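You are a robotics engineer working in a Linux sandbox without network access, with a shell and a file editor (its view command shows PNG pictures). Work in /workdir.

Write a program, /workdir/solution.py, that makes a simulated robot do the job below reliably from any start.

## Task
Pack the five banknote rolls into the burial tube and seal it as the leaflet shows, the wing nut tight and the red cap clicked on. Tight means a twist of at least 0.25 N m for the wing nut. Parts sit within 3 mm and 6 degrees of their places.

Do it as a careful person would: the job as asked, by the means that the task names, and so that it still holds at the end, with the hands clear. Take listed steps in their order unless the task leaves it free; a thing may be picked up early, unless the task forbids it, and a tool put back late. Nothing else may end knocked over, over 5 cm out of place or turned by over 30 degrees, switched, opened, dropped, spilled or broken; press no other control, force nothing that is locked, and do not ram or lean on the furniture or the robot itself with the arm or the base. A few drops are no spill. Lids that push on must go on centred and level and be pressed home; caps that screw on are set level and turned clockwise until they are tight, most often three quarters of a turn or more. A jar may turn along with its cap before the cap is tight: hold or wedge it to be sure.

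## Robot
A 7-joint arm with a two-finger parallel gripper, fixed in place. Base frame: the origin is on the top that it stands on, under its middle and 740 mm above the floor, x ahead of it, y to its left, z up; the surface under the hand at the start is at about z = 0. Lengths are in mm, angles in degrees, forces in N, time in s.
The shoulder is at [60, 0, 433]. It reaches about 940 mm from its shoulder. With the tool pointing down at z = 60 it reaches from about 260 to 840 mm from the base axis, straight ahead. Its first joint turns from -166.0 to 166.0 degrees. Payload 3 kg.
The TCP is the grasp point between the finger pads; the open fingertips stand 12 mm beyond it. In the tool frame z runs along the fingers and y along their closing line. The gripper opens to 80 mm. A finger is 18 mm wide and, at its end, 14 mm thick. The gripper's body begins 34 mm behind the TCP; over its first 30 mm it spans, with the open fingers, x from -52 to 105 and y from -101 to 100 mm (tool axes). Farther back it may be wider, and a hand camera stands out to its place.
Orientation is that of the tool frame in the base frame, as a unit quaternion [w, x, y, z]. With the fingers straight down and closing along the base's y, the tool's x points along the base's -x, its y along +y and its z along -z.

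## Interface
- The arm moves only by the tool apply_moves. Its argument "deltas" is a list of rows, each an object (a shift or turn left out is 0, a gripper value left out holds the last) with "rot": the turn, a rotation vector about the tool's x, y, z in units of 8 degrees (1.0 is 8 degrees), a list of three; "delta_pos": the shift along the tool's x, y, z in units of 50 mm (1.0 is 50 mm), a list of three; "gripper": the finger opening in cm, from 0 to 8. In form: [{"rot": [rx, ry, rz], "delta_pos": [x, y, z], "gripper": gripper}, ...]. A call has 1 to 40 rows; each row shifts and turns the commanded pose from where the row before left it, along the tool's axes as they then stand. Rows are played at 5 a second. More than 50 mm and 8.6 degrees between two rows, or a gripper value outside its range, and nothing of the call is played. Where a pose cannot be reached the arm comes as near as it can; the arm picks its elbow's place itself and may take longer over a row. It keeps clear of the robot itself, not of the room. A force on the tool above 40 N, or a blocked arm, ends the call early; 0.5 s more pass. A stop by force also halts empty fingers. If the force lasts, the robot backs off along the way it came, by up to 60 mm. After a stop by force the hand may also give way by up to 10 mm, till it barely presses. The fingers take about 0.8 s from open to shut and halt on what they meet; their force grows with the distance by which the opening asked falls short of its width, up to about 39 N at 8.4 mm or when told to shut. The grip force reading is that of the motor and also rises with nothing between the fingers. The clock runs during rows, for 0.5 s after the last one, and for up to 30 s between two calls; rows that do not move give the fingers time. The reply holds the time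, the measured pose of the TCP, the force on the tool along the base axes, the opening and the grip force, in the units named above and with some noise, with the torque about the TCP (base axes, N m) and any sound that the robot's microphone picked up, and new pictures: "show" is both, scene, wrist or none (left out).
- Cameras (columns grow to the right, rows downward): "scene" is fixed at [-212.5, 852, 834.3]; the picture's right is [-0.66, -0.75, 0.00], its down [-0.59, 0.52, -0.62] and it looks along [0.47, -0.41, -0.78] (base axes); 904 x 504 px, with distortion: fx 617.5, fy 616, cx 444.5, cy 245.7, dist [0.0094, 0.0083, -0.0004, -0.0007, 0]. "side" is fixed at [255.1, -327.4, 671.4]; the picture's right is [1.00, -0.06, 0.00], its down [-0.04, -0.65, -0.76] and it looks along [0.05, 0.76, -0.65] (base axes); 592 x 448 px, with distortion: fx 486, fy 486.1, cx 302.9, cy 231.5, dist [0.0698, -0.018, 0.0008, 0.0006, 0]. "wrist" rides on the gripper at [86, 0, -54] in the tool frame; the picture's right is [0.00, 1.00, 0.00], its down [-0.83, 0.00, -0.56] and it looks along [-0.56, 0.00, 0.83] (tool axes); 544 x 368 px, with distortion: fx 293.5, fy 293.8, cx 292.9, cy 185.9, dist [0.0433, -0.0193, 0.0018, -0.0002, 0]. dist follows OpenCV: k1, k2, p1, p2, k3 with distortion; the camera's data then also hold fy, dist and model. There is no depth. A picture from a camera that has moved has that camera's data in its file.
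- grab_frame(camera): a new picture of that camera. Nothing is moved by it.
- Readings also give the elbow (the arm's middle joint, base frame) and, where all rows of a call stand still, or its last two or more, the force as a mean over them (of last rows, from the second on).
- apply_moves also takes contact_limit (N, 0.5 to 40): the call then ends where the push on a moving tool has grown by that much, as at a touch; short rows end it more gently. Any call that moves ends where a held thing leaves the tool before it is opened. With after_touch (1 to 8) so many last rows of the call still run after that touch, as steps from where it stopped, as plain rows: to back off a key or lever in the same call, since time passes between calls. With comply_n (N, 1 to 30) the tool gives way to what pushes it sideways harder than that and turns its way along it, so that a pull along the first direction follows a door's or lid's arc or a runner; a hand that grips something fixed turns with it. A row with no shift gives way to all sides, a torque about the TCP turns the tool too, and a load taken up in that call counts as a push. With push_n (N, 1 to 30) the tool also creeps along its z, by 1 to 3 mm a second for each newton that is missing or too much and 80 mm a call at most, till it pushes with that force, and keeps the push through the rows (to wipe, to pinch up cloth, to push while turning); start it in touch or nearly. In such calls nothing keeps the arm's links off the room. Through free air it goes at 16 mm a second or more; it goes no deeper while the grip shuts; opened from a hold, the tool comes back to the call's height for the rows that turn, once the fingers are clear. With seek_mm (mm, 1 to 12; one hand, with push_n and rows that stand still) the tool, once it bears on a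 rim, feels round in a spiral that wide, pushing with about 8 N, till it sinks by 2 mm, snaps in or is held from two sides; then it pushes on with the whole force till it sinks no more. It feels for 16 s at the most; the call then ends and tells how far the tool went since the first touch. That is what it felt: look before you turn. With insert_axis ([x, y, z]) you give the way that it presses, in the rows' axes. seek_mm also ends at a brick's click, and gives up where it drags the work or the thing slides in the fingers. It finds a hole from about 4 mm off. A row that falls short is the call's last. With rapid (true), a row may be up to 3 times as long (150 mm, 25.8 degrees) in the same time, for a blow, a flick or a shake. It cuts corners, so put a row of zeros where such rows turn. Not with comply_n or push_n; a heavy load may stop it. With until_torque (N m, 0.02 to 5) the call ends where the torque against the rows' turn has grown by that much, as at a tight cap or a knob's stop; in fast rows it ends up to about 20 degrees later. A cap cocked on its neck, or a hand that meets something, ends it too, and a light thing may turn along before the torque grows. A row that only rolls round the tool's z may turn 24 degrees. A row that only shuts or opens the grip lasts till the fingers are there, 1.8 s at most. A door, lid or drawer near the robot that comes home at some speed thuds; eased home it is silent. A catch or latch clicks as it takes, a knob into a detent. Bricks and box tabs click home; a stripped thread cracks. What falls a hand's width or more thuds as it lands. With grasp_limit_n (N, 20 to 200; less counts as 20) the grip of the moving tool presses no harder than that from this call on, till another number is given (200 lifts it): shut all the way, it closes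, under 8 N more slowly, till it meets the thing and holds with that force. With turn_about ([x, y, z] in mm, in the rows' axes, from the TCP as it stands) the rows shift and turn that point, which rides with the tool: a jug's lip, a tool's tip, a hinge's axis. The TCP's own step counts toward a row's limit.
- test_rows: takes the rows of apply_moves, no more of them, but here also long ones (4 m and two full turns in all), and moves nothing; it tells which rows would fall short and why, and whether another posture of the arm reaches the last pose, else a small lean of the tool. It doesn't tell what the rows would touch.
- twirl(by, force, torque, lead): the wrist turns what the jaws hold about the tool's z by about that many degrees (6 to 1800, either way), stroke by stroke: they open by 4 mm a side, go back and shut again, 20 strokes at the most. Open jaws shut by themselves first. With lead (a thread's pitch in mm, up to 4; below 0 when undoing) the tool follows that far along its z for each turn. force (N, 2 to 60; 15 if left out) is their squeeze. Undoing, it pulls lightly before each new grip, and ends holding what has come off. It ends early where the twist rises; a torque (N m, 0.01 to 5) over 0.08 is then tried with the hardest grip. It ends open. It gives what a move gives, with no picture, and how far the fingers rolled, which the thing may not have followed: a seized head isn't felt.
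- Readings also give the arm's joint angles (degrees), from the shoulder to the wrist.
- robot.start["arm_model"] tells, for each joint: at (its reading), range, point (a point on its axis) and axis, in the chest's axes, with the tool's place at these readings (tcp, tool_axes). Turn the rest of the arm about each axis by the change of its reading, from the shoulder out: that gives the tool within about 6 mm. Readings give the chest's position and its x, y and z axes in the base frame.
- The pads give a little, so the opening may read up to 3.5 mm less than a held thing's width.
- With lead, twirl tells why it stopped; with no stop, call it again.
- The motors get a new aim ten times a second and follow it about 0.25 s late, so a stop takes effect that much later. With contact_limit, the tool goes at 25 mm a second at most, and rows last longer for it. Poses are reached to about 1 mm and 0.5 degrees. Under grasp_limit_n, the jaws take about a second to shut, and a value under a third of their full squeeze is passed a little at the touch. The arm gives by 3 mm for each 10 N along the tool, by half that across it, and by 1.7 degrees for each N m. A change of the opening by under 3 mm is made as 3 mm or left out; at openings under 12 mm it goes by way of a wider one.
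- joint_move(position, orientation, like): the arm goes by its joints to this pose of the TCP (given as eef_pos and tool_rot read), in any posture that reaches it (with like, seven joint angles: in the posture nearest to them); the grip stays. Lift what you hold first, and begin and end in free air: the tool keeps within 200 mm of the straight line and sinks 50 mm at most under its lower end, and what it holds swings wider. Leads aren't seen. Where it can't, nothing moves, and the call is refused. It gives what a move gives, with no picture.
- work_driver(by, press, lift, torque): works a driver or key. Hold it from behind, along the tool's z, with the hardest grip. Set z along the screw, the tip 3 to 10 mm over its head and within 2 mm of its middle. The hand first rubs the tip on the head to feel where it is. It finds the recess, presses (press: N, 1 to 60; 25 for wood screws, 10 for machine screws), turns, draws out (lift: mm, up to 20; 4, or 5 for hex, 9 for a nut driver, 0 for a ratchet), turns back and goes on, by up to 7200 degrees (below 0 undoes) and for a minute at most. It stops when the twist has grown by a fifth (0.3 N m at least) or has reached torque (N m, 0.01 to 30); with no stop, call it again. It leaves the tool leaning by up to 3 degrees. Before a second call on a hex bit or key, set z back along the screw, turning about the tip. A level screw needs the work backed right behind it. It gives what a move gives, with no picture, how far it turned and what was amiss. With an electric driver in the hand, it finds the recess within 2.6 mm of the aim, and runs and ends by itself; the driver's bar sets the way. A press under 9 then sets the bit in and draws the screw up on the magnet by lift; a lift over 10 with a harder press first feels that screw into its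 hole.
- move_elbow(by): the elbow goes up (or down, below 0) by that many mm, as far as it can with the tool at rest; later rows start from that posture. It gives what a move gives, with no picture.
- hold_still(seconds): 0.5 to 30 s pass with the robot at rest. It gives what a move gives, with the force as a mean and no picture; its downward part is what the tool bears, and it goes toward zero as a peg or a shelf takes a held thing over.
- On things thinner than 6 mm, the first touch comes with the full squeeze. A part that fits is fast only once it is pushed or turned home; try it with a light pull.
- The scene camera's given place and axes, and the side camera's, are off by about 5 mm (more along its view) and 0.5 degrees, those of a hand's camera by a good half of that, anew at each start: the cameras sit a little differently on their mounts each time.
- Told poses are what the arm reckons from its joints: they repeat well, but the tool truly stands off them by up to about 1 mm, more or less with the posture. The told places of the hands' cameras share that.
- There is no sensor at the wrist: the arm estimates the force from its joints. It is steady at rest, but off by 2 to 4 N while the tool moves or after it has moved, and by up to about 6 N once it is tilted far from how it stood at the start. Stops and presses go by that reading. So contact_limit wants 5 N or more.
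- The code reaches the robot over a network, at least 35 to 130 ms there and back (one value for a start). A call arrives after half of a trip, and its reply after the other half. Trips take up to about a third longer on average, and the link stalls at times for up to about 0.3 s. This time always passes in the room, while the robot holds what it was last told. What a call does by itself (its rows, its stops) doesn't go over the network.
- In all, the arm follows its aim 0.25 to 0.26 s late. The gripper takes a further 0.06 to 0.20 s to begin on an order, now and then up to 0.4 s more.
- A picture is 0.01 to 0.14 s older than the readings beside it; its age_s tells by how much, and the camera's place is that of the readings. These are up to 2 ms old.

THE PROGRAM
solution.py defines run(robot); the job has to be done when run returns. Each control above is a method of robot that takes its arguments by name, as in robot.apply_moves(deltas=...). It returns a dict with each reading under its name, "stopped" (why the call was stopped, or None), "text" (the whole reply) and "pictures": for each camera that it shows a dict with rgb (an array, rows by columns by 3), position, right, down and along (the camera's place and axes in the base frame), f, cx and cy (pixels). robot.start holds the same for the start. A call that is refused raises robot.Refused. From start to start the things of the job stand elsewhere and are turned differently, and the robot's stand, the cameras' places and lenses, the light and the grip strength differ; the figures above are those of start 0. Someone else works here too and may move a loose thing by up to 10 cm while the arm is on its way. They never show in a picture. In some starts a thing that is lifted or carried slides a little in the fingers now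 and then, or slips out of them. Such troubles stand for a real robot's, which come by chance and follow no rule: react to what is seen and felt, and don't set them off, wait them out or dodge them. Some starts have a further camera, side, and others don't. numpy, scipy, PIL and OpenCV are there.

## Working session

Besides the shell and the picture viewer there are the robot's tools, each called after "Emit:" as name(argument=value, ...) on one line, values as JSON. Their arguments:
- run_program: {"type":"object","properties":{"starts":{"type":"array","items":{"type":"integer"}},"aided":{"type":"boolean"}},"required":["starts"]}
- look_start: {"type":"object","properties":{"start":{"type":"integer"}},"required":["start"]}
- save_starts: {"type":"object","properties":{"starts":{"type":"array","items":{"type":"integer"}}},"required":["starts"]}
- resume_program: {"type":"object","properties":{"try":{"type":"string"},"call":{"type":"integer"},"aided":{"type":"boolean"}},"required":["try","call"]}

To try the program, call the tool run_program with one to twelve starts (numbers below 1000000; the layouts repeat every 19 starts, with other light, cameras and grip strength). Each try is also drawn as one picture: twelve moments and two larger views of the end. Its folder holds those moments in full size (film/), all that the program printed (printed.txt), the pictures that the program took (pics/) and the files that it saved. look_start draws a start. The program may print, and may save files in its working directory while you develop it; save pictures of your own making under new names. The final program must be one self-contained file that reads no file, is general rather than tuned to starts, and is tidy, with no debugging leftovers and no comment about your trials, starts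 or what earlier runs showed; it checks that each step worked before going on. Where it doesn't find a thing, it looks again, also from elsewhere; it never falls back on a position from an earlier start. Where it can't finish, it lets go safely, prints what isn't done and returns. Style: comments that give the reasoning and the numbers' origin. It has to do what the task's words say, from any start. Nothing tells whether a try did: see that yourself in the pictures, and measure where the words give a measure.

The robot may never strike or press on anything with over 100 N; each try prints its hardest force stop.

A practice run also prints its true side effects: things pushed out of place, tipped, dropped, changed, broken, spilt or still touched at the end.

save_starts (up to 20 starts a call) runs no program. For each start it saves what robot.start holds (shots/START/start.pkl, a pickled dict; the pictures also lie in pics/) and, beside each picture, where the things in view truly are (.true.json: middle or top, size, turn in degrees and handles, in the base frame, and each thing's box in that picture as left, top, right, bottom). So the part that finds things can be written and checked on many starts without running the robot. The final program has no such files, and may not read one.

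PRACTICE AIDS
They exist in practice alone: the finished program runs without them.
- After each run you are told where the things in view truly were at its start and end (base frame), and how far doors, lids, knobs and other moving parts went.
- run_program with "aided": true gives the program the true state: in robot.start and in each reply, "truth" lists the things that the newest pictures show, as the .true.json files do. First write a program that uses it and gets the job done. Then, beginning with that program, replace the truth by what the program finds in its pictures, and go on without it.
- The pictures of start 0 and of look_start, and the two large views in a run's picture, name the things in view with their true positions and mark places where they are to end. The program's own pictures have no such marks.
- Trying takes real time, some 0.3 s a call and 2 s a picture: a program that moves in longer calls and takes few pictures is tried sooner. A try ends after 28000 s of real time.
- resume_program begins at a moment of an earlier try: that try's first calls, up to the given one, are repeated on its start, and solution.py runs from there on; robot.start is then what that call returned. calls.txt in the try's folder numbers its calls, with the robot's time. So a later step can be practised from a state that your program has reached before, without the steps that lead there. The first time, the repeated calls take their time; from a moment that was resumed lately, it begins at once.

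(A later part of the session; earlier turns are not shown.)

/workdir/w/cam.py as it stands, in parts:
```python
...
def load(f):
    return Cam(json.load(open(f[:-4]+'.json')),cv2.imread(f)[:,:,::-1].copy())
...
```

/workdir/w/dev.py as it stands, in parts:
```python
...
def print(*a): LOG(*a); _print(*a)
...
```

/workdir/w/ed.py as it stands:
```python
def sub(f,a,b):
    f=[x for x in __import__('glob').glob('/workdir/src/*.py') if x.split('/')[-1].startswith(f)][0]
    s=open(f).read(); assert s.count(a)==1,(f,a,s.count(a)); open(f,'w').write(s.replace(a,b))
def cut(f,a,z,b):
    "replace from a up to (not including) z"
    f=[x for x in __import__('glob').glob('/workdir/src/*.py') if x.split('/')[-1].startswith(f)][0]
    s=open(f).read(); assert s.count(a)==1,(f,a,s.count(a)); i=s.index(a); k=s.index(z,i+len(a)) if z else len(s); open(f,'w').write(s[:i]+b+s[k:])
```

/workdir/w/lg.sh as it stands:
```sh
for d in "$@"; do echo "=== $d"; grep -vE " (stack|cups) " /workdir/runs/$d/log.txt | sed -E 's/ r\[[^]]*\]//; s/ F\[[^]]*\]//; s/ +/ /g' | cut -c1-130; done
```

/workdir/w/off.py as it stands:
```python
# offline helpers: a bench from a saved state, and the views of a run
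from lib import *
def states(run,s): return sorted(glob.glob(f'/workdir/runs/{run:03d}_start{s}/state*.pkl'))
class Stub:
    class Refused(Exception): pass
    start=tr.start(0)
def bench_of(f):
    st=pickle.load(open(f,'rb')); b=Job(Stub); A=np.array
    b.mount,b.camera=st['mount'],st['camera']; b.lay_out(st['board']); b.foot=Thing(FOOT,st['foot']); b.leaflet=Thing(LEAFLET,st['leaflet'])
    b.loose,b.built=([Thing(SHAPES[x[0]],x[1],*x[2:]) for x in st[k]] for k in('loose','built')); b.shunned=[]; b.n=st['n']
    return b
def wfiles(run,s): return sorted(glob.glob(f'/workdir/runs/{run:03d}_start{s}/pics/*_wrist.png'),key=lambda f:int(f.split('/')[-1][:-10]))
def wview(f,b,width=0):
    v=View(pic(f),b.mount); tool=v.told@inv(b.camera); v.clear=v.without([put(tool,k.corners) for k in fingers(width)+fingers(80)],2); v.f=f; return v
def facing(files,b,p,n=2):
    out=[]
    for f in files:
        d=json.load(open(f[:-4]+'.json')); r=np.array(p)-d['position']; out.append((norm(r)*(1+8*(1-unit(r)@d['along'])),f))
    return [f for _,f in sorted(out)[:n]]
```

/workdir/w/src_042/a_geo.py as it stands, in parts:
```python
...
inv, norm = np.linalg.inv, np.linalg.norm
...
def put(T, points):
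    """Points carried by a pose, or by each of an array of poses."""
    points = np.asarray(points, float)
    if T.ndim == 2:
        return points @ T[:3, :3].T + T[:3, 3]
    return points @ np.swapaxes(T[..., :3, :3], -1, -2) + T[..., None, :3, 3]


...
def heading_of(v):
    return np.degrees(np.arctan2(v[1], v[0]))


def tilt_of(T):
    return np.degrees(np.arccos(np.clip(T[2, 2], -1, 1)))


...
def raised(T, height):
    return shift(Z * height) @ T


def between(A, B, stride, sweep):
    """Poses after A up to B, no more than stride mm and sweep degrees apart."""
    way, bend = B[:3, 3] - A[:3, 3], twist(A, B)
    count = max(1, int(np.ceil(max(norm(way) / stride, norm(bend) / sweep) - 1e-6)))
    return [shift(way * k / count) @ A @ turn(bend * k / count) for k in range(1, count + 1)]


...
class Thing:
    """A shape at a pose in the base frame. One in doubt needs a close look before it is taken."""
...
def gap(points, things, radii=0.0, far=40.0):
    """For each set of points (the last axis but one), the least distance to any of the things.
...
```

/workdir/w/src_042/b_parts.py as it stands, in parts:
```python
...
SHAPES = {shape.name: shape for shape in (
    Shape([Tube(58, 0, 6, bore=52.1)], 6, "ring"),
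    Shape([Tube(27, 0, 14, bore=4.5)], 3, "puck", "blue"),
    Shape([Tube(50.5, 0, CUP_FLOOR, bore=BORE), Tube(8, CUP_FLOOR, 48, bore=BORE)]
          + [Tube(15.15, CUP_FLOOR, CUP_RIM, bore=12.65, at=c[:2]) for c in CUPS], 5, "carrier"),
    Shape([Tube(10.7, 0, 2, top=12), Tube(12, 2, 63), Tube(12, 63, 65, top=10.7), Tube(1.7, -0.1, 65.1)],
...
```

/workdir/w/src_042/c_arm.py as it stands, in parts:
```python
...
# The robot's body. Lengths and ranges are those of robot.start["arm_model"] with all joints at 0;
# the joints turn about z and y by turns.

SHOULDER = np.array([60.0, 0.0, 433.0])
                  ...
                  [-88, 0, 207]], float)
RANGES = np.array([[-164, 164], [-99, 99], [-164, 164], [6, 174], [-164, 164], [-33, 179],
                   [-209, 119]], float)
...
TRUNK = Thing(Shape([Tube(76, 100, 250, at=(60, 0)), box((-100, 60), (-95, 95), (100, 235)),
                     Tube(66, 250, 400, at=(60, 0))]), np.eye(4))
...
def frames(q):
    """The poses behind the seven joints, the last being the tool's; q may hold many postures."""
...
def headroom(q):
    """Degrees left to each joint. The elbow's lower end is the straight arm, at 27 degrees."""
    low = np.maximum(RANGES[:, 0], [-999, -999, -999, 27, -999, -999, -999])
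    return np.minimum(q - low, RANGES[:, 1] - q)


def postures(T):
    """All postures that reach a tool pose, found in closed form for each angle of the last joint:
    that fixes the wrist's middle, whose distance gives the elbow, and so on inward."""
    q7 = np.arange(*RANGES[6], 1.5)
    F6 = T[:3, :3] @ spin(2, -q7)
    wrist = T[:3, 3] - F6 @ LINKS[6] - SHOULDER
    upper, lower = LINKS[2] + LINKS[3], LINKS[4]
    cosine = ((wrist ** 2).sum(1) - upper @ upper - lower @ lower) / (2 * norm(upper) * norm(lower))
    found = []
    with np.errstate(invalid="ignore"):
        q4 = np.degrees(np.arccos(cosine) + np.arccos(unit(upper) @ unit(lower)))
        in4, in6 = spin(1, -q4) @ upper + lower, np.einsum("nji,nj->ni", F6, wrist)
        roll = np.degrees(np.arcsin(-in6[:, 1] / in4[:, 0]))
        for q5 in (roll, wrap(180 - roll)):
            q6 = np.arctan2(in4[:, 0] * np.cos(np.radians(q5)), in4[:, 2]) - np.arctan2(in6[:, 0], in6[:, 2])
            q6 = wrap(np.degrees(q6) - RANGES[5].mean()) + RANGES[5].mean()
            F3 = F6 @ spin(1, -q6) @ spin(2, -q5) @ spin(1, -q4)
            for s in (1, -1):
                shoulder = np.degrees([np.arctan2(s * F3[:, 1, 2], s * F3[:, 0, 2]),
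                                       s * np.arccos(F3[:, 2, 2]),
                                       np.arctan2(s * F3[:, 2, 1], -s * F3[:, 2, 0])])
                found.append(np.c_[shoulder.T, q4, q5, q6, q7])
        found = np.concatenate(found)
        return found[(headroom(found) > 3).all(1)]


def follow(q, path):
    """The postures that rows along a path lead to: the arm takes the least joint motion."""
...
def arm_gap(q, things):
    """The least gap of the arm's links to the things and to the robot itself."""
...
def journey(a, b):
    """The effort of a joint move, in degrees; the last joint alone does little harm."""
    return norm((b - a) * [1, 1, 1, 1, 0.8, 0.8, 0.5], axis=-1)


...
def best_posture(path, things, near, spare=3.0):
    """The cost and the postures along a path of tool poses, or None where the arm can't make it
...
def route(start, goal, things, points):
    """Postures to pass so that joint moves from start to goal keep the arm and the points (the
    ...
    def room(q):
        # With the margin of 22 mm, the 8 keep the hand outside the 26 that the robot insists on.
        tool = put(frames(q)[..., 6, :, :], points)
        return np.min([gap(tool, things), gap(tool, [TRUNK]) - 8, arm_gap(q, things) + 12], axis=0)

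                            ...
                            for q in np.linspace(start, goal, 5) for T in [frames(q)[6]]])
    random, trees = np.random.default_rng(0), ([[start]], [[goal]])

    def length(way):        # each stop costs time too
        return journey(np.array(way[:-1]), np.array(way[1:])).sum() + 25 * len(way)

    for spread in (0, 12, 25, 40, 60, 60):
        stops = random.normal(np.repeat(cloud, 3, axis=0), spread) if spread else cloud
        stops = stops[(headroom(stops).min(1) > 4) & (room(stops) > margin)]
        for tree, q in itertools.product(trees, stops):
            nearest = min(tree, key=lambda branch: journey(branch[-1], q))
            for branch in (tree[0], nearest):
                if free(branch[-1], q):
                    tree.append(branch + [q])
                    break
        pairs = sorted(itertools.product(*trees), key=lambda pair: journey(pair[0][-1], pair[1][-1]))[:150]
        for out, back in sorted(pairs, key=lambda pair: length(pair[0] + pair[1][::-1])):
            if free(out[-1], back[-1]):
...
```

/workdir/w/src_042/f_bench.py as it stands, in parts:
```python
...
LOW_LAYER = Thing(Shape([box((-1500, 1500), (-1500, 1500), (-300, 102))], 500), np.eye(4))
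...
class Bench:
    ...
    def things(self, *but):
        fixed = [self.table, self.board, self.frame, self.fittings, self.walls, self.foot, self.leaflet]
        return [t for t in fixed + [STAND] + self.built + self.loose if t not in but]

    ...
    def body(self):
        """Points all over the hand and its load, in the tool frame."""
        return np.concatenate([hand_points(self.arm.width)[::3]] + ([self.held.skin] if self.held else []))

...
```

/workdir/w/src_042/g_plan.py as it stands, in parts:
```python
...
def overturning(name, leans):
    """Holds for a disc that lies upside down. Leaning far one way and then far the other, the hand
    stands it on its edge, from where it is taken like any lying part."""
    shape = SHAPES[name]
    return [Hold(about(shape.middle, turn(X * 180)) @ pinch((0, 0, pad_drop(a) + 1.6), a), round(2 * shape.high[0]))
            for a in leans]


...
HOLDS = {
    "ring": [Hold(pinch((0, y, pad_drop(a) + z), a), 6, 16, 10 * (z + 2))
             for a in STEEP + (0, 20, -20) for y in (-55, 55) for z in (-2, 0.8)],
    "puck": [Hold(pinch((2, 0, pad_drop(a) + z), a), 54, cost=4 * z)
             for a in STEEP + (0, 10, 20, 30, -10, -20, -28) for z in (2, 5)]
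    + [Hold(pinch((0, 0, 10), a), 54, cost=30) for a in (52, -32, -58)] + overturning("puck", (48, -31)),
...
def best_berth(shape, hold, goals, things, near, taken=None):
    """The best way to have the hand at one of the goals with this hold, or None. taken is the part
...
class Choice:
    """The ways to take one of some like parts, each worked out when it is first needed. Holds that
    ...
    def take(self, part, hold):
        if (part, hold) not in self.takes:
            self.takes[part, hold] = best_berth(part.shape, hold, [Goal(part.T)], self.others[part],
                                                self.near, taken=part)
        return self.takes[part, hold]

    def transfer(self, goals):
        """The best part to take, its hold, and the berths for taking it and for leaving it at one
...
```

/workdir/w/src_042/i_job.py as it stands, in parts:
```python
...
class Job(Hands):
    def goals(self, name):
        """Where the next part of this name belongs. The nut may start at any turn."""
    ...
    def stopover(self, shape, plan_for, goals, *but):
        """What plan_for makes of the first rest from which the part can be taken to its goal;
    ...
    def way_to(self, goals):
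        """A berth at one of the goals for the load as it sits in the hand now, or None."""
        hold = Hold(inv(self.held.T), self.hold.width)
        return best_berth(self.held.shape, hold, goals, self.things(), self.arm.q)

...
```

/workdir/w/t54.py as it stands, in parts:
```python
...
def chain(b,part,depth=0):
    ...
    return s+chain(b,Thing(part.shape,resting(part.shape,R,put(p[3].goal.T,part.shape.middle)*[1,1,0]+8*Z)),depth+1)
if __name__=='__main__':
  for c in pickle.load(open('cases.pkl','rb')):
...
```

```bash
cd /workdir; sh w/lg.sh 042_start214 | sed -n 30,46p; sed -n 60,70p runs/042_start214/calls.txt | cut -c1-300; sh w/lg.sh 042_start215 | sed -n 92,135p; sed -n 150,186p runs/042_start215/calls.txt | cut -c1-260; ls runs/042_start21{4,5,8,2}/state*
```

```text
#63 156s placed ring d[ 0.2 -0.5 -0.1] E[ 0.5 -0.4 -0.1] t0/0 merit=0.52 sights=0.78 free=0.54 dz=0.84 tilt=2.46
== ring at call 63
#63 156s restage p[ 278.7 -203.3 239.1] w79.8 g0.1 place=[ -29.6 -408.7 7.7] take=97.4 leave=25.62 lean=-10 w=54.0
Trouble with the puck: no clear way for the arm.
== backed off at call 65
#68 184s examined puck d[ 0. -0.2 0. ] E[-0. 0.3 0. ] t0/0 merit=0.54
#71 190s examined puck d[-0.2 -0.3 0. ] E[-0.3 0.2 0. ] t0/0 merit=0.57
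#71 190s restage p[260.1 -81.7 148.3] w79.8 g0.0 place=[ -29.6 -408.7 7.7] take=75.68 leave=26.75 lean=-10 w=54.0
#73 214s relocated puck d[-0.6 0.5 0. ] E[-0.9 0.7 0. ] t0/0 merit=0.5 sights=1.0
#75 216s relocated puck d[ 0. -0.3 0. ] E[-0.9 0.5 0. ] t0/0 merit=0.51 sights=1.0
#78 221s gripped p[ 218.9 -121.7 26.7] w53.0 g35.6 off[-0.1 -0.6 0.3] 
 #80+ REFUSED joint_move it found no way there; nothing moved [-89. 15.8 16.7 156.4 61.4 -12.2 9.7] [ 85.3 -399.5 168.4]
 #83 SOUND ['heard: thud']
DROP puck in travel 0.68 #84 at [ 22. -421. 162.]
Trouble with the puck: let go on purpose.
 TRUE puck [72.0, -409.0, 15.0] tilt 0 yaw -76.0
== backed off at call 86
60 151.0 s apply_moves
61 152.1 s apply_moves
62 154.3 s apply_moves
63 155.8 s apply_moves
64 179.1 s apply_moves
65 180.5 s apply_moves
66 182.0 s joint_move
67 183.5 s joint_move
68 184.3 s apply_moves
69 186.1 s joint_move
70 189.1 s joint_move
== backed off at call 151
#153 352s examined roll d[-0.4 0.2 -0. ] E[-0.2 0.5 -0.4] t0/0 merit=0.56
#155 361s examined roll d[ 0. 0.2 -0. ] E[ 0.1 0.5 -0.4] t0/0 merit=0.56
#157 374s examined roll d[0.1 0.4 0. ] E[ 0.2 0.8 -0.4] t0/0 merit=0.52
#159 383s examined roll d[ 0. 0.5 -0. ] E[ 0.2 0.8 -0.4] t0/0 merit=0.55
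#161 395s examined roll d[-0.2 0.3 -0. ] E[-0. 0.5 -0.4] t0/0 merit=0.58
#163 404s examined roll d[-0.4 0.2 -0. ] E[-0.2 0.3 -0.4] t0/0 merit=0.57
#165 420s examined roll d[-0.6 -0.1 -0. ] E[-0.1 0.4 -0.4] t0/0 merit=0.54
#167 430s examined roll d[-0.7 -0.1 -0. ] E[-0.2 0.3 -0.4] t0/0 merit=0.56
#169 445s examined roll d[ 0.7 0.7 -0. ] E[-0.6 -0.3 -0.4] t0/0 merit=0.53
#171 454s examined roll d[ 0.8 1.2 -0. ] E[-0.6 0.2 -0.4] t0/0 merit=0.53
#171 454s plan roll p[346.9 329.8 164.9] w0.0 g21.7 take=8.57 leave=96.66 lean=12 w=24.0
#173 474s relocated roll d[0.1 0.2 0. ] E[-0.1 0.5 -0.4] t0/0 merit=0.54 sights=1.0
#175 476s relocated roll d[-0. 0.1 0. ] E[-0.1 0.7 -0.4] t0/0 merit=0.56 sights=1.0
#178 480s gripped p[171.9 347.4 69.4] w23.0 g28.4 off[-0.2 -0.2 0.1] 
Trouble with the roll: no clear way for the arm.
== backed off at call 181
Trouble with the roll: no clear way for the arm.
== backed off at call 183
#185 504s in hand roll d[-0.2 -0. 0.3] E[0.2 0.2 0.2] t1/0 merit=0.56
 #187 STOP apply_moves: stopped in row 11: the force on the tool changed by as much as was asked; the commanded pose now lies on t
#187 509s lowered p[251.1 261.7 69.2] w23.0 g27.7 off[0.2 0.2 0.3] lift=0.0
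 TRUE roll [249.0, 260.0, 41.0] tilt 0 yaw 7.0
#191 514s examined roll d[-0.3 0. -0. ] E[-0.1 0.5 -0.4] t0/0 merit=0.58
#193 524s examined roll d[-0.3 0. -0. ] E[-0.2 0.5 -0.4] t0/0 merit=0.56
#195 538s examined roll d[-0.3 -0. 0. ] E[-0.2 0.8 -0.4] t0/0 merit=0.47
#197 546s examined roll d[-0.1 -0.1 0. ] E[ 0. 0.7 -0.4] t0/0 merit=0.53
#199 559s examined roll d[-0.2 -0. -0. ] E[-0.4 0.3 -0.4] t0/0 merit=0.57
#201 568s examined roll d[-0.2 0. 0. ] E[-0.4 0.4 -0.4] t0/0 merit=0.56
#203 584s examined roll d[ 0.1 -0.2 0. ] E[-0.5 -0. -0.4] t0/0 merit=0.51
#205 593s examined roll d[ 0.2 -0. 0. ] E[-0.3 0.2 -0.4] t0/0 merit=0.53
#207 606s examined roll d[0.4 0.3 0. ] E[-0.3 0.5 -0.4] t0/0 merit=0.57
#209 616s examined roll d[0.5 0.1 0. ] E[-0.2 0.3 -0.4] t0/0 merit=0.59
#209 616s plan roll p[226.3 281.7 164.8] w32.0 g0.0 take=13.69 leave=98.03 lean=34 w=24.0
#211 643s relocated roll d[-0.2 -0. 0. ] E[-0.4 0.3 -0.4] t0/0 merit=0.59 sights=1.0
#213 645s relocated roll d[-0.1 -0.1 0. ] E[-0.5 0.2 -0.4] t0/0 merit=0.57 sights=1.0
#216 649s gripped p[251.1 264.1 69.3] w23.0 g27.8 off[0.1 0.2 0.6] 
 #219 SOUND ['heard: thud']
DROP roll in travel 0.62 #220 at [320. 25. 295.]
 TRUE roll [465.0, 385.0, 41.0] tilt 0 yaw 9.0
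 TRUE roll [374.0, 346.0, 41.0] tilt 0 yaw -95.0
 TRUE roll [320.0, 382.0, 41.0] tilt 0 yaw 22.0
 TRUE roll [262.0, 377.0, 41.0] tilt 0 yaw 33.0
 TRUE roll [240.0, 148.0, 20.0] tilt 90 yaw -118.0
150 348.8 s apply_moves
151 349.9 s apply_moves
152 351.4 s joint_move
153 352.2 s apply_moves
154 360.6 s joint_move
155 361.4 s apply_moves
156 373.7 s joint_move
157 374.4 s apply_moves
158 382.2 s joint_move
159 382.9 s apply_moves
160 394.5 s joint_move
161 395.2 s apply_moves
162 403.6 s joint_move
163 404.3 s apply_moves
164 419.3 s joint_move
165 420.1 s apply_moves
166 429.0 s joint_move
167 429.8 s apply_moves
168 443.9 s joint_move
169 444.6 s apply_moves
170 452.8 s joint_move
171 453.5 s apply_moves
172 471.7 s joint_move
173 473.8 s apply_moves
174 474.9 s apply_moves
175 475.6 s apply_moves
176 476.9 s apply_moves
177 478.9 s apply_moves
178 480.0 s apply_moves
179 482.0 s apply_moves
180 488.9 s apply_moves
181 490.2 s apply_moves
182 497.0 s apply_moves
183 498.4 s apply_moves
184 503.0 s joint_move
185 503.7 s apply_moves
186 505.7 s apply_moves
runs/042_start212/state031.pkl
runs/042_start212/state047.pkl
runs/042_start212/state054.pkl
runs/042_start212/state060.pkl
runs/042_start212/state066.pkl
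runs/042_start214/state027.pkl
runs/042_start214/state041.pkl
runs/042_start214/state063.pkl
runs/042_start214/state065.pkl
runs/042_start214/state086.pkl
runs/042_start214/state109.pkl
runs/042_start214/state123.pkl
runs/042_start214/state146.pkl
runs/042_start214/state165.pkl
runs/042_start214/state185.pkl
runs/042_start214/state204.pkl
runs/042_start214/state248.pkl
runs/042_start214/state274.pkl
runs/042_start214/state291.pkl
runs/042_start214/state306.pkl
runs/042_start214/state350.pkl
runs/042_start214/state355.pkl
runs/042_start215/state029.pkl
runs/042_start215/state050.pkl
runs/042_start215/state062.pkl
runs/042_start215/state104.pkl
runs/042_start215/state118.pkl
runs/042_start215/state140.pkl
runs/042_start215/state151.pkl
runs/042_start215/state181.pkl
runs/042_start215/state183.pkl
runs/042_start215/state253.pkl
runs/042_start215/state298.pkl
runs/042_start215/state317.pkl
runs/042_start215/state336.pkl
runs/042_start215/state362.pkl
runs/042_start215/state364.pkl
runs/042_start215/state371.pkl
runs/042_start215/state377.pkl
runs/042_start218/state029.pkl
runs/042_start218/state051.pkl
runs/042_start218/state066.pkl
runs/042_start218/state073.pkl
runs/042_start218/state083.pkl
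runs/042_start218/state095.pkl
```

```bash
cd /workdir; diff w/src_033/g_plan.py src/g_plan.py | head -150; cat w/lib.py; cat w/drop.py
```

```text
26a27,34
> def overturning(name, leans):
>     """Holds for a disc that lies upside down. Leaning far one way and then far the other, the hand
>     stands it on its edge, from where it is taken like any lying part."""
>     shape = SHAPES[name]
>     return [Hold(about(shape.middle, turn(X * 180)) @ pinch((0, 0, pad_drop(a) + 1.6), a), round(2 * shape.high[0]))
>             for a in leans]
> 
> 
35c43,44
<              for a in STEEP + (0, 10, 20, 30, -10, -20, -28) for z in (2, 5)],
---
>              for a in STEEP + (0, 10, 20, 30, -10, -20, -28) for z in (2, 5)]
>     + [Hold(pinch((0, 0, 10), a), 54, cost=30) for a in (52, -32, -58)] + overturning("puck", (48, -31)),
40c49
<     "pipe": [Hold(pinch((0, y, 104), a), 3, 16) for a in STEEP[:2] + (0, -20) for y in (-53.6, 53.6)],
---
>     "pipe": [Hold(pinch((0, y, 104), a), 3, 16) for a in STEEP[:2] + (0, -20, -35) for y in (-53.6, 53.6)],
43c52,53
<                for a in (0, 10, -10, 20, -20, 30)],
---
>                for a in (0, 10, -10, 20, -20, 30, -28, 40, 48)]
>     + [Hold(pinch((-2, 0, 8), a), 30, cost=30) for a in (-43, -50)] + overturning("washer", (48, -31)),
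53c63
<     between fall[0] and fall[1] mm above the pose. With peek, the hand first looks from beside it."""
---
>     between fall[0] and fall[1] mm above the pose."""
55,56c65,66
<     def __init__(self, T, depth=0.0, fall=(0.0, 0.0), cost=0.0, peek=False):
<         self.T, self.depth, self.fall, self.cost, self.peek = T, depth, fall, cost, peek
---
>     def __init__(self, T, depth=0.0, fall=(0.0, 0.0), cost=0.0):
>         self.T, self.depth, self.fall, self.cost = T, depth, fall, cost
104a115,120
> def lead_in(part):
>     """The hand comes straight down on a part, except that a finger has to enter a tipped pipe by its
>     mouth. Then it comes down with this shift, of a fingertip's length and 10 mm to spare."""
>     return shift(part.T[:3, 2] * 26 * (part.name == "pipe" and abs(part.T[2, 2]) < 0.97))
> 
> 
128,129c144,146
<         top = aloft(raised(goal.T @ turned_by @ hold.T, goal.depth), points, things)
<         way = np.array(between(tool, top, 15, 10))
---
>         aside = lead_in(taken) if taken else np.eye(4)
>         top = aloft(raised(aside @ goal.T @ turned_by @ hold.T, goal.depth), points, things)
>         way = np.array(between(aside @ tool, top, 15, 10))
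132,137c149
<         if taken and room(way[:4], opening, [taken]).min() < 1:
<             continue
<         # From beside the rod the camera sees its tip, which the part hides from straight above.
<         ahead = unit((tool[:3, 3] - put(tool, X)) * [1, 1, 0])
<         gate = shift(ahead * (shape.high[0] + 30) * (goal.peek and tool[2, 0] > -0.35)) @ top
<         if gap(put(gate, points), things + [TRUNK]) <= 12:
---
>         if taken and room(way[:4], opening, [taken]).min() < 1 or gap(put(top, points), things + [TRUNK]) <= 12:
139c151
<         found = best_posture([tool, top, gate], things, near)
---
>         found = best_posture([tool, aside @ tool, top], things, near)
147,148c159,161
<     if part.name == "nut":      # across the hub, or on the wing tips
<         return [(put(part.T, [P, P * [-1, -1, 1]]), 50) for P in np.array([(0, 9, 7), (24.5, 0, 16)])]
---
>     if part.name == "nut":      # across the hub, on the wing tips, or 25 degrees askew across the hub
>         spots = np.array([(0, 9, 7), (24.5, 0, 16), (3.8, 8.2, 7), (-3.8, 8.2, 7)])
>         return [(put(part.T, [P, P * [-1, -1, 1]]), cost) for P, cost in zip(spots, (50, 50, 90, 90))]
import glob,sys,os,json,pickle,time
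sys.path.insert(0,'/workdir/w')
for _f in sorted(glob.glob('/workdir/src/[a-y]_*.py')): exec(compile(open(_f).read(),_f,'exec'))
np.set_printoptions(precision=2,suppress=True,linewidth=200)
from mos import mos
def pic(f):
    d=json.load(open(f[:-4]+'.json')); d['rgb']=cv2.imread(f)[:,:,::-1].copy(); return d
def rundir(n): return glob.glob(f'/workdir/runs/{n:03d}_*')[0]
def wpic(run,n,cam='wrist'): return pic(f'{rundir(run)}/pics/{n:03d}_{cam}.png')
def draw(view,things,others=(),zoom=None,size=440,label='',sc=1.5,mask=False):
    im=(255*(view.rgb[:,:,::-1]/255.)**.75).astype(np.uint8)
    if mask: im[view.clear==0]//=2
    uvs=[view.pixels(view.outline(t,[o for o in list(others)+list(things) if o is not t])[0]) for t in things]
    if zoom is not None:
        u=view.pixels(put(zoom.T,zoom.shape.skin)).clip(0,view.size); m=(u.min(0)+u.max(0))/2; s=size/2/((u.max(0)-u.min(0)).max()/2+10); W=(size,size); o=size/2-s*m
    else: s=sc; o=np.zeros(2); W=tuple((view.size*s).astype(int))
    im=cv2.warpAffine(im,np.array([[s,0,o[0]],[0,s,o[1]]]),W,flags=cv2.INTER_CUBIC)
    for k,uv in enumerate(uvs):
        for u in uv*s+o: cv2.circle(im,(int(u[0]*16),int(u[1]*16)),12,[(0,0,255),(0,255,255),(255,0,255),(255,255,0)][k%4],-1,cv2.LINE_AA,4)
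    cv2.putText(im,label,(3,14),0,.5,(0,255,255),1); return im
def load_log(run,s):
    d=pickle.load(open(f'/workdir/runs/{run:03d}_start{s}/log.pkl','rb'))
    for e in d['log']:
        v=View(e['pic']); v.tag=e['tag']
        v.clear=v.without([put(e['tool'],block.corners) for block in fingers(e['width'])],2)
        e['view']=v
    return d
import tr
NM={'ring':'ring','puck':'puck','carrier':'carrier','roll':'roll','pipe':'pipe','lid':'lid','washer':'washer','nut':'nut','cap':'cap'}
def true_of(d,name): return [t for t in d['truth'] if t['name'].split()[-1]==name]
def err(d,th):
    T=true_of(d,th.shape.name)
    if not T: return '?'
    t=min(T,key=lambda t:norm(t['centre']-th.middle)); return f"d{(th.middle-t['centre']).round(1)} tilt {tilt_of(th.T):.0f}/{t['tilt']} yaw {heading_of(th.T[:,0]):.0f},{heading_of(th.T[:,2]):.0f}/{t['yaw']:.0f}"
def setup(run,s):
    d=load_log(run,s); V=[e['view'] for e in d['log']]; n=sum(v.tag=='survey' for v in V); k=n+sum(v.tag=='foot' for v in V)
    B=rough_board(V[:n]); r=np.arange(-21,22,3)
    B1=best_motion(Thing(BOARD,B),slides(B,r,r,np.arange(-3,3.1,.75)),V[:n],[])[1].T
    m,P,miss=calibrate(V[:k],B1,[STAND])
    for v in V: v.T=v.told@m
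    return d,V,k,P
def pview(f):
    d=pickle.load(open(f,'rb')); t=d['told']
    v=View(dict(right=t[:3,0],down=t[:3,1],along=t[:3,2],position=t[:3,3],f=d['focal'][0],fy=d['focal'][1],cx=d['centre'][0],cy=d['centre'][1],dist=d['dist'],rgb=d['rgb'])); v.T=d['T']; v.clear=d['clear']; v.d=d
    return v
def mkview(d):
    t=d['told']; v=View(dict(right=t[:3,0],down=t[:3,1],along=t[:3,2],position=t[:3,3],f=d['focal'][0],fy=d['focal'][1],cx=d['centre'][0],cy=d['centre'][1],dist=d['dist'],rgb=d['rgb'])); v.T=d['T']; v.clear=d['clear']; v.d=d; v.tag=d.get('tag'); return v
def sets():
    for s,T,V,k,P in pickle.load(open('/workdir/w/sets.pkl','rb')):
        class R: start=tr.start(s)
        b=Bench(R); b.lay_out(P); yield s,dict(truth=T),[mkview(v) for v in V],k,b
# practice-only harness: lets go of parts while they are carried
class D: rng=None; left={}; pending=None; job=None; watch=None
PLAN=lambda rng: ({'ring':1,'puck':1,'carrier':1,'roll':4,'pipe':1,'lid':1,'washer':1,'nut':1,'cap':1} if rng.random()<.6 else {'pipe':1,'lid':2,'washer':2,'nut':2,'cap':2})
LIFT=0.2
def _release(job,path,k,why):
    a=job.arm; path=[a.aim]+path
    rows=[{"rot":(twist(A,B)/8).round(6).tolist(),"delta_pos":(put(inv(A),B[:3,3])/50).round(6).tolist()} for A,B in zip(path,path[1:])]+[{},{}]
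    rows[k]["gripper"]=min(8,(job.hold.width+10)/10)
    r=a.note(job.robot.apply_moves(deltas=rows[:40])); a.aim=a.tool
    a.grip(0); D.watch=job.held.name; D.seen=set()
    print(f"DROP {job.held.name} {why} #{job.robot.n} at {a.tool[:3,3].round()}")
    raise Trouble("let go on purpose")
_glide=Arm.glide
def _g(self,*t,**o):
    job=D.job
    if job and job.held and o.get('loaded') and o.get('speed')==120 and len(t)==2 and D.left.get(job.held.name,0)>0 and (job.held.name!='roll' or D.rng.random()<.5):
        D.left[job.held.name]-=1
        if D.rng.random()<LIFT:
            path=between(self.aim,t[0][0],8,8); path+=between(path[-1],t[1],24,8)
            k=int(D.rng.integers(2,len(path))); _release(job,path[:k+4],k,'in lift')
        D.pending=D.rng.uniform(.1,1)
    return _glide(self,*t,**o)
Arm.glide=_g
_travel=Arm.travel
def _t(self,goal,things,points):
    f,D.pending=D.pending,None
    if f is None or not D.job.held: return _travel(self,goal,things,points)
    way=[self.q]+list(route(self.q,goal,things,points)); L=np.cumsum([0]+[journey(a,b) for a,b in zip(way,way[1:])])
    k=min(int(np.searchsorted(L,f*L[-1])),len(way)-1); u=(f*L[-1]-L[k-1])/(L[k]-L[k-1]); q=way[k-1]+u*(way[k]-way[k-1])
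    for stop in way[1:k]+[q]:
        for x in straight_legs(self.q,stop): self.leg(x)
    n=max(1,int(np.abs(way[k]-q).max()/7)); path=[self.aim]
    for x in np.linspace(q,way[k],n+1)[1:5]: path+=between(path[-1],frames(x)[6],49,8.4)
    _release(D.job,path[1:],0,f'in travel {f:.2f}')
Arm.travel=_t
_init=Job.__init__
def _i(self,robot):
    _init(self,robot); D.job=self
    D.rng=np.random.default_rng(int(abs(robot.start['pictures']['scene']['position'][0]*1000))+SEED); D.left=PLAN(D.rng)
Job.__init__=_i
SEED=0
_note=Arm.note
def _n(self,reply):
    for t in reply.get('truth') or []:
        key=(t['name'],tuple(int(c/4) for c in t['centre']))
        if D.watch and t['name'].split()[-1]==D.watch and key not in D.seen and not D.job.held and len(D.seen)<7:
            D.seen.add(key); LOG('   TRUE',D.watch,t['centre'],'tilt',t['tilt'],'yaw',t['yaw'])
    return _note(self,reply)
Arm.note=_n
_persist2=Job.persist
def _p2(self,name,work):
    fails=[0]
    def w(attempt):
        if attempt>=D.quit+D.given.get(name,0)-D.left.get(name,0): raise KeyboardInterrupt
        return work(attempt)
    D.given=dict(D.left); D.quit=3
    try: _persist2(self,name,w)
    except KeyboardInterrupt: save(self,'gave up'); raise Trouble(f'gave up on the {name}')
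    D.watch=None
Job.persist=_p2
_back=Job.back_off
def _b(self): _back(self); save(self,'backed off')
Job.back_off=_b
```

```bash
cd /workdir/w; cat > t60.py <<'E'
from off import *
def setarm(b,st):
    T=np.array(st['aim']); b.arm.aim=b.arm.tool=T
    b.arm.q=best_posture([T],b.things(),np.array([heading_of(T[:3,3]),0,0,130,0,50,0]))[1][-1]
def rooms(q,things,points):
    tool=put(frames(q)[...,6,:,:],points)
    return np.array([gap(tool,things),gap(tool,[TRUNK])-8,arm_gap(q,things)+12]).T
if __name__=='__main__':
    f='/workdir/runs/042_start215/state181.pkl'; st=pickle.load(open(f,'rb')); b=bench_of(f); setarm(b,st)
    b.held=Thing(SHAPES['roll'],st['held'][1]); b.hold=HOLDS['roll'][0]; b.arm.width=23
    print(b.foot.T[:3,3],b.heading,b.arm.q)
    berth=b.way_to(b.goals('roll')); print(berth.cost,berth.q,berth.top[:3,3])
    th=b.things()+[LOW_LAYER]; print(rooms(np.array([b.arm.q,berth.q]),th,b.body()))
    print(rooms(np.linspace(b.arm.q,berth.q,20),th,b.body()).T)
    try: t=time.time(); print(route(b.arm.q,berth.q,th,b.body()))
    except Trouble as e: print(e,time.time()-t)
    f='/workdir/runs/042_start214/state063.pkl'; st=pickle.load(open(f,'rb')); b=bench_of(f); setarm(b,st)
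    print(b.foot.T[:3,3],b.heading,b.arm.q)
    parts=[t for t in b.loose if t.name=='puck']; print(parts[0].T[:3,3]); ch=Choice(parts,b.things(),b.arm.q); goals=b.goals('puck'); print(ch.transfer(goals))
    p=b.stopover(SHAPES['puck'],ch.transfer,goals,*parts); berth=p[2]; print(berth.cost,berth.q,berth.top[:3,3])
    th=b.things()+[LOW_LAYER]; print(rooms(np.array([b.arm.q,berth.q]),th,b.body()))
    print(rooms(np.linspace(b.arm.q,berth.q,20),th,b.body()).T)
    try: t=time.time(); print(route(b.arm.q,berth.q,th,b.body()))
    except Trouble as e: print(e,time.time()-t)
E
python3 t60.py
```

```text
[348.18  50.31   7.95] 0.017494201951009154 [ 29.68  -0.69  41.26 155.7   11.17  35.55  20.5 ]
95.18839459173763 [ -52.05    3.57   35.64  162.   -135.34  -11.63 -100.36] [316.53  27.11 196.3 ]
[[40.   32.   52.  ]
 [20.07 32.   52.  ]]
[[40.   40.   40.   40.   40.   40.   40.   40.   40.   40.   40.   40.   40.   30.35 31.97 32.03 16.1   1.03 -0.85 20.07]
 [32.   32.   32.   32.   32.   32.   32.   32.   32.   32.   32.   32.   32.   32.   32.   32.   32.   32.   32.   32.  ]
 [52.   52.   52.   52.   52.   52.   52.   52.   52.   52.   52.   52.   52.   52.   52.   52.   52.   52.   52.   52.  ]]
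[array([ -49.34,  -29.36,  -16.2 ,  159.75, -140.62,  -25.44,  -84.34]), array([ -52.05,    3.57,   35.64,  162.  , -135.34,  -11.63, -100.36])]
[ 246.34 -245.94    8.03] -45.00142529596957 [-52.37   1.72  11.46 148.06  -3.68  68.3   -3.5 ]
[ 220.95 -121.53    8.  ]
None
96.02843832478139 [-76.22  25.89  54.34 159.48 124.34 -26.07  51.82] [ 219.77 -121.1   150.43]
[[29.48 32.   52.  ]
 [35.05 32.   52.  ]]
[[29.48 27.09 40.   33.39 33.78 40.   40.   40.   40.   39.46 34.15 29.37 25.27 22.06 19.28 16.68 16.75 -1.92 -1.65 35.05]
 [32.   32.   32.   32.   32.   32.   32.   32.   32.   32.   32.   32.   32.   32.   32.   32.   32.   32.   32.   32.  ]
 [52.   52.   52.   52.   52.   52.   52.   52.   52.   52.   52.   52.   52.   52.   52.   52.   52.   48.33 52.   52.  ]]
no clear way for the arm 3.662015199661255
```

```bash
cd /workdir/w; nproc; ls -d ../runs/*/ | wc -l; ls ../runs/*/state*.pkl | wc -l; cat > t61.py <<'E'
# collect awkward route problems
from t60 import *
import multiprocessing as mp
ORDER=['ring','puck','carrier']+['roll']*5+['pipe','lid','washer','nut','cap']
def job(f):
    st=pickle.load(open(f,'rb'))
    if st['held'] or len(st['built'])>=13: return []
    try: b=bench_of(f); setarm(b,st)
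    except Exception as e: return []
    name=ORDER[len(b.built)]; parts=[t for t in b.loose if t.name==name][:1]
    if not parts: return []
    ch=Choice(parts,b.things(),b.arm.q); goals=b.goals(name); out=[]
    rng=np.random.default_rng(len(f)+st['n'])
    for k in rng.permutation(len(ch.ways))[:5]:
        c,hold,part=ch.ways[k]; take=ch.take(part,hold)
        if not take: continue
        if take.cost>60: out.append((f,b.arm.q,take.q,None,take.cost,name))
        leave=best_berth(part.shape,hold,goals,ch.others[part],take.q)
        if leave and max(leave.cost,take.cost)>60: out.append((f,take.q,leave.q,(inv(hold.T),hold.width),max(leave.cost,take.cost),name))
    return out
if __name__=='__main__':
    F=sorted(glob.glob('/workdir/runs/*/state*.pkl')); rng=np.random.default_rng(0); F=[F[k] for k in rng.permutation(len(F))[:260]]
    with mp.Pool() as p: R=sum(p.map(job,F,1),[])
    print(len(R)); pickle.dump(R,open('routes.pkl','wb'))
E
OMP_NUM_THREADS=1 OPENBLAS_NUM_THREADS=1 timeout 560 python3 t61.py
```

```text
2
161
1178
279
```

```bash
cd /workdir/w; cat > t62.py <<'E'
from t60 import *
import multiprocessing as mp
def job(c):
    f,q0,q1,held,cost,name=c; b=bench_of(f); b.arm.width=80
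    if held:
        b.held=Thing(SHAPES[name],held[0]); b.arm.width=held[1]; b.loose.remove([t for t in b.loose if t.name==name][0])
    t=time.process_time()
    try: w=route(q0,q1,b.things()+[LOW_LAYER],b.body()); W=np.array([q0]+w); return len(w),journey(W[:-1],W[1:]).sum()/max(journey(q0,q1),20),time.process_time()-t
    except Trouble: return 0,0,time.process_time()-t
if __name__=='__main__':
    C=pickle.load(open('routes.pkl','rb'))
    with mp.Pool() as p: R=np.array(p.map(job,C,4))
    print(np.bincount(R[:,0].astype(int)),'len',R[R[:,0]>1,1].mean(),R[:,1].max(),'t',R[:,2].mean(),R[:,2].max())
    for c,r in zip(C,R):
        if r[0]==0: print(c[0][14:],c[5],c[3] is not None,round(c[4]),c[1].round(),c[2].round())
E
OMP_NUM_THREADS=1 OPENBLAS_NUM_THREADS=1 timeout 560 python3 t62.py
```

```text
[  0  88 137  45   8   1] len 1.252535573511905 2.604764087106411 t 0.4318110165698923 3.1931478159999998
```

```bash
cd /workdir/w; cat ed.py; cat > t63.py <<'E'
from t60 import *
f='/workdir/runs/042_start214/state063.pkl'; st=pickle.load(open(f,'rb')); b=bench_of(f); setarm(b,st)
q=np.array([-76.22,25.89,54.34,159.48,124.34,-26.07,51.82]); th=b.things()+[LOW_LAYER]
T=frames(q)[6]; up=follow(q[None],between(T,raised(T,280),20,10))[0]
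print(T); print(np.c_[up,rooms(up,th,b.body())])
E
python3 t63.py
```

```text
def sub(f,a,b):
    f=[x for x in __import__('glob').glob('/workdir/src/*.py') if x.split('/')[-1].startswith(f)][0]
    s=open(f).read(); assert s.count(a)==1,(f,a,s.count(a)); open(f,'w').write(s.replace(a,b))
def cut(f,a,z,b):
    "replace from a up to (not including) z"
    f=[x for x in __import__('glob').glob('/workdir/src/*.py') if x.split('/')[-1].startswith(f)][0]
    s=open(f).read(); assert s.count(a)==1,(f,a,s.count(a)); i=s.index(a); k=s.index(z,i+len(a)) if z else len(s); open(f,'w').write(s[:i]+b+s[k:])
[[   0.93   -0.34   -0.16  219.73]
 [  -0.34   -0.94    0.06 -121.07]
 [  -0.17   -0.     -0.98  150.42]
 [   0.      0.      0.      1.  ]]
[[ -76.22   25.89   54.34  159.48  124.34  -26.07   51.82   35.04   32.     52.  ]
 [ -83.94   23.98   61.43  159.01  130.7   -28.77   44.7    40.     32.     52.  ]
 [ -91.88   21.89   68.72  158.48  136.83  -31.28   37.85   40.     32.     52.  ]
 [-100.53   19.68   76.64  157.89  142.75  -33.72   31.17   40.     32.     52.  ]
 [-110.55   17.58   85.85  157.24  148.29  -36.24   24.83   40.     32.     52.  ]
 [-122.28   16.46   96.98  156.67  152.5   -39.13   20.     40.     32.     52.  ]
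 [-132.81   17.87  107.79  156.33  153.82  -42.83   18.76   40.     32.     52.  ]
 [-139.02   21.3   115.11  156.06  153.21  -47.17   20.15   40.     32.     52.  ]
 [-142.72   24.8   120.1   155.56  152.8   -51.51   21.47   40.     32.     48.9 ]
 [-145.2    27.94  123.91  154.78  152.83  -55.68   22.38   40.     32.     42.45]
 [-146.96   30.68  127.03  153.76  153.19  -59.66   22.97   40.     32.     39.01]
 [-148.23   33.04  129.68  152.5   153.77  -63.46   23.34   40.     32.     38.85]
 [-149.14   35.04  132.    151.03  154.48  -67.08   23.58   40.     32.     42.03]
 [-149.79   36.71  134.04  149.36  155.28  -70.55   23.72   40.     32.     48.3 ]
 [-150.22   38.07  135.87  147.51  156.11  -73.87   23.79   40.     32.     52.  ]]
```

```bash
cd /workdir/w; cat > e15.py <<'E'
from ed import *
sub('c_','''# the joints turn about z and y by turns.
''','''# the joints turn about z and y by turns. The elbow is only used as far as the straight arm, at 27 degrees.
''')
sub('c_','[6, 174]','[27, 174]')
cut('c_','''    """Degrees left to each joint. The''','\n\n\ndef postures','''    """Degrees left to each joint."""
    return np.minimum(q - RANGES[:, 0], RANGES[:, 1] - q)''')
sub('c_','''        stops = stops[(headroom(stops).min(1) > 4) & (room(stops) > margin)]
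        for tree, q in itertools.product(trees, stops):''','''        stops = stops.clip(RANGES[:, 0] + 5, RANGES[:, 1] - 5)
        for tree, q in itertools.product(trees, stops[room(stops) > margin]):''')
E
python3 e15.py; python3 t60.py | tail -3; OMP_NUM_THREADS=1 OPENBLAS_NUM_THREADS=1 timeout 560 python3 t62.py
```

```text
 [32.   32.   32.   32.   32.   32.   32.   32.   32.   32.   32.   32.   32.   32.   32.   32.   32.   32.   32.   32.  ]
 [52.   52.   52.   52.   52.   52.   52.   52.   52.   52.   52.   52.   52.   52.   52.   52.   52.   48.33 52.   52.  ]]
[array([-122.28,   16.46,   96.98,  156.66,  152.5 ,  -28.  ,   20.  ]), array([-76.22,  25.89,  54.34, 159.48, 124.34, -26.07,  51.82])]
[  0  88 146  37   8] len 1.3245502564248133 4.065769578289773 t 0.30033856508243734 1.6149189929999999
```

```bash
cd /workdir/w; sed -i 's|journey(W\[:-1\],W\[1:\]).sum()/max(journey(q0,q1),20)|journey(W[:-1],W[1:]).sum()-journey(q0,q1)|' t62.py;  OMP_NUM_THREADS=1 OPENBLAS_NUM_THREADS=1 timeout 560 python3 t62.py; cat > t64.py <<'E'
from t60 import *
from t54 import chain,lean
for f in ('042_start218/state073.pkl','042_start212/state054.pkl'):
    f='/workdir/runs/'+f; st=pickle.load(open(f,'rb')); b=bench_of(f); setarm(b,st)
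    part=[t for t in b.loose if t.name=='puck'][0]; print(part.middle,tilt_of(part.T),b.foot.T[:3,3],put(inv(b.board.T),part.middle))
    print([(t.name,put(inv(b.board.T),t.middle).round()) for t in b.loose])
    ch=Choice([part],b.things(),b.arm.q)
    for a in range(-50,61,10):
        h=overturning('puck',[a])[0]; k=ch.take(part,h); print(a,k and round(k.cost),end='; ')
    print(); print(chain(b,part))
E
python3 t64.py;  sh lg.sh 042_start212 | tail -32 | head -20
```

```text
[  0  88 146  37   8] len 46.22580565211182 332.4655647290481 t 0.2850865422078853 1.6007968350000006
[229.92  51.19  15.  ] 180.0 [348.01   0.06   8.03] [-88.19  51.32  15.05]
[('pipe', array([  77., -186.,   63.])), ('lid', array([ -78., -175.,   24.])), ('carrier', array([-78., 170.,  32.])), ('roll', array([ 49., 341.,  40.])), ('roll', array([130., 342.,  40.])), ('roll', array([-110.,  295.,   41.])), ('roll', array([-127.,  340.,   41.])), ('roll', array([ -6., 400.,  12.])), ('cap', array([ 148., -304.,   15.])), ('washer', array([  -5., -338.,   13.])), ('nut', array([  48., -327.,   19.])), ('puck', array([-88.,  51.,  15.]))]
-50 None; -40 None; -30 None; -20 123; -10 65; 0 89; 10 None; 20 141; 30 None; 40 74; 50 None; 60 None; 
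NONE 0s
[426.17 -37.45  20.05] 10.204151799478439 [347.95  49.86   8.03] [108.12 -87.3   20.04]
[('pipe', array([  70., -160.,   63.])), ('lid', array([ -78., -175.,   24.])), ('carrier', array([-78., 170.,  32.])), ('roll', array([-24., 320.,  40.])), ('roll', array([ 39., 336.,  40.])), ('roll', array([-78., 343.,  40.])), ('roll', array([-138.,  321.,   40.])), ('roll', array([191., 252.,  12.])), ('cap', array([ 116., -342.,   15.])), ('washer', array([ -28., -347.,   13.])), ('nut', array([-121., -378.,    8.])), ('puck', array([108., -87.,  20.]))]
-50 None; -40 None; -30 None; -20 None; -10 None; 0 None; 10 None; 20 None; 30 None; 40 None; 50 None; 60 None; 
NONE 0s
 TRUE ring [348.0, 49.0, 21.0] tilt 0 yaw -133.0
#31 73s placed ring d[ 0.4 -0.2 -0.5] E[ 0.3 0.7 -0.4] t0/0 merit=0.58 sights=0.61 free=0.61 dz=-0.31 tilt=2.24
== ring at call 31
#31 73s restage p[314.2 93.9 258.8] w80.1 g0.0 place=[ 368.1 -260.2 7.9] take=88.13 leave=30.02 lean=-10 w=54.0
#34 92s relocated puck d[-0.5 0.1 0. ] E[-0.4 0.1 0. ] t0/0 merit=0.6 sights=1.0
#36 95s relocated puck d[0. 0. 0.] E[-0.4 0.1 0. ] t0/0 merit=0.59 sights=1.0
#39 100s gripped p[234.5 10.8 23.6] w52.8 g19.8 off[0.1 0.3 0.2] 
 #44 SOUND ['heard: thud']
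DROP puck in travel 0.36 #45 at [414. -6. 222.]
Trouble with the puck: let go on purpose.
 TRUE puck [426.0, -38.0, 19.0] tilt 10 yaw 84.0
== backed off at call 47
#49 117s examined puck d[ 11.2 -30. 0. ] E[0.3 0.4 1.4] t19/10 merit=0.44
#49 117s ends puck d[0. 0. 0.] E[0.3 0.4 1.4] t19/10 clear=1.477745771408081
#52 124s examined puck d[ 11. -29.9 -0.3] E[0.2 0.6 1. ] t10/10 merit=0.55
#52 124s ends puck d[0. 0. 0.] E[0.2 0.6 1. ] t10/10 clear=3.0185790061950684
Trouble with the puck: the hand finds no way to put the puck in its place.
== backed off at call 54
#56 133s examined puck d[-0.1 -0.1 -0.7] E[0. 0.4 0.3] t9/10 merit=0.47
#56 133s ends puck d[0. 0. 0.] E[0. 0.4 0.3] t9/10 clear=1.5424588918685913
```

```bash
cd /workdir; for d in runs/0{1,2}[0-9]_start* runs/03[0-3]_start*; do if ! grep -q DROP $d/printed.txt 2>/dev/null; then grep -H "Trouble with" $d/printed.txt | cut -c6-150; fi; done | sed 's|/printed.txt:Trouble with the||' | cut -c1-120 | tail -90
```

```text
019_start58 roll: the roll does not go down to its place.
019_start58 nut: the hand did not arrive (stopped in row 7: the held thing left the tool; the commanded pose is now 
019_start58 cap: the arm was stopped on its way (the held thing left the tool; the commanded pose is now the measure
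019_start60 washer: the hand did not arrive (stopped in row 7: the held thing left the tool; the commanded pose is n
019_start64 pipe: the pipe is not where it was.
019_start64 washer: there is no room to take the washer.
019_start64 nut: the nut does not go down to its place.
019_start67 ring: the hand did not arrive (stopped in row 7: the held thing left the tool; the commanded pose is now
019_start68 roll: the arm was stopped on its way (the held thing left the tool; the commanded pose is now the measur
019_start68 lid: the hand did not arrive (stopped in row 6: the held thing left the tool; the commanded pose is now 
019_start69 puck: the puck is not where it was.
019_start69 carrier: the hand did not arrive (stopped in row 7: the held thing left the tool; the commanded pose is 
019_start71 nut: the hand cannot get over the rod.
019_start71 nut: the hand cannot get over the rod.
019_start71 nut: the hand cannot get over the rod.
019_start71 nut: the hand cannot get over the rod.
019_start71 nut: the hand cannot get over the rod.
019_start71 nut: the hand cannot get over the rod.
019_start71 nut: the hand cannot get over the rod.
019_start74 roll: there is no room for the hand with the roll.
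019_start74 washer: the washer is not between the fingers.
019_start75 carrier: the hand did not arrive (stopped in row 7: the held thing left the tool; the commanded pose is 
019_start75 roll: the hand did not arrive (stopped in row 6: the held thing left the tool; the commanded pose is now
019_start75 roll: the roll is not where it was.
019_start75 washer: the arm was stopped on its way (the held thing left the tool; the commanded pose is now the meas
020_start76 puck: the puck is not where it was.
020_start77 roll: the roll is not between the fingers.
020_start77 roll: the hand did not arrive (stopped in row 7: the held thing left the tool; the commanded pose is now
020_start78 lid: the fingers met something on the way to the lid.
020_start80 roll: the hand did not arrive (stopped in row 7: the held thing left the tool; the commanded pose is now
020_start80 roll: the hand did not arrive (stopped in row 6: the held thing left the tool; the commanded pose is now
020_start80 lid: the hand did not arrive (stopped in row 7: the held thing left the tool; the commanded pose is now 
020_start83 puck: the puck is not between the fingers.
020_start83 roll: the hand did not arrive (stopped in row 7: the held thing left the tool; the commanded pose is now
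020_start83 roll: the hand finds no way to put the roll in its place.
020_start83 roll: the hand finds no way to put the roll in its place.
020_start83 roll: the hand finds no way to put the roll in its place.
020_start83 roll: the hand finds no way to put the roll in its place.
020_start83 roll: the hand finds no way to put the roll in its place.
020_start83 roll: the hand finds no way to put the roll in its place.
020_start83 roll: the hand finds no way to put the roll in its place.
020_start89 roll: the roll is not where it was.
020_start92 puck: the hand did not arrive (None).
020_start92 pipe: the pipe is not between the fingers.
023_start100 roll: the arm was stopped on its way (the held thing left the tool; the commanded pose is now the measu
023_start100 washer: the washer is not between the fingers.
023_start102 washer: the hand did not arrive (stopped in row 8: the held thing left the tool; the commanded pose is 
023_start103 puck: the puck is not where it was.
023_start111 roll: the arm was stopped on its way (the held thing left the tool; the commanded pose is now the measu
023_start111 lid: the lid is not where it was.
023_start95 roll: the roll is not where it was.
023_start95 roll: the hand finds no way to put the roll in its place.
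023_start95 roll: the hand finds no way to put the roll in its place.
023_start95 roll: the hand finds no way to put the roll in its place.
023_start95 roll: the hand finds no way to put the roll in its place.
023_start95 roll: the hand finds no way to put the roll in its place.
023_start95 roll: the hand finds no way to put the roll in its place.
023_start96 roll: the hand did not arrive (stopped in row 10: the held thing left the tool; the commanded pose is no
023_start96 pipe: the pipe is not where it was.
023_start98 roll: the roll does not go down to its place.
025_start83 roll: the hand did not arrive (stopped in row 7: the held thing left the tool; the commanded pose is now
026_start114 roll: the roll is not where it was.
026_start115 roll: the roll is not where it was.
026_start115 lid: the lid is not between the fingers.
026_start117 roll: the roll does not go down to its place.
026_start118 puck: the puck is not where it was.
026_start119 puck: no clear way for the arm.
026_start119 roll: the hand did not arrive (stopped in row 7: the held thing left the tool; the commanded pose is no
026_start119 lid: the lid is not between the fingers.
026_start120 nut: the hand did not arrive (stopped in row 7: the held thing left the tool; the commanded pose is now
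026_start121 cap: the cap is not where it was.
026_start125 nut: the nut is not where it was.
033_start126 carrier: the arm was stopped on its way (the held thing left the tool; the commanded pose is now the me
033_start128 puck: the hand did not arrive (stopped in row 6: the held thing left the tool; the commanded pose is no
033_start128 carrier: the hand did not arrive (stopped in row 7: the held thing left the tool; the commanded pose is
033_start128 nut: the arm was stopped on its way (the held thing left the tool; the commanded pose is now the measur
033_start129 puck: the puck is not where it was.
033_start129 roll: the roll is not where it was.
033_start130 puck: the puck is not where it was.
033_start131 roll: the roll is not where it was.
033_start132 roll: the roll is not where it was.
033_start132 roll: the arm was stopped on its way (the held thing left the tool; the commanded pose is now the measu
033_start133 cap: the arm was stopped on its way (the held thing left the tool; the commanded pose is now the measur
033_start134 roll: the roll does not go down to its place.
033_start134 roll: the roll does not go down to its place.
033_start135 lid: the lid is not where it was.
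033_start136 lid: the lid is not where it was.
033_start137 roll: the hand did not arrive (stopped in row 7: the held thing left the tool; the commanded pose is no
033_start137 roll: the hand did not arrive (stopped in row 5: the held thing left the tool; the commanded pose is no
033_start137 nut: the hand did not arrive (stopped in row 8: the held thing left the tool; the commanded pose is now
```

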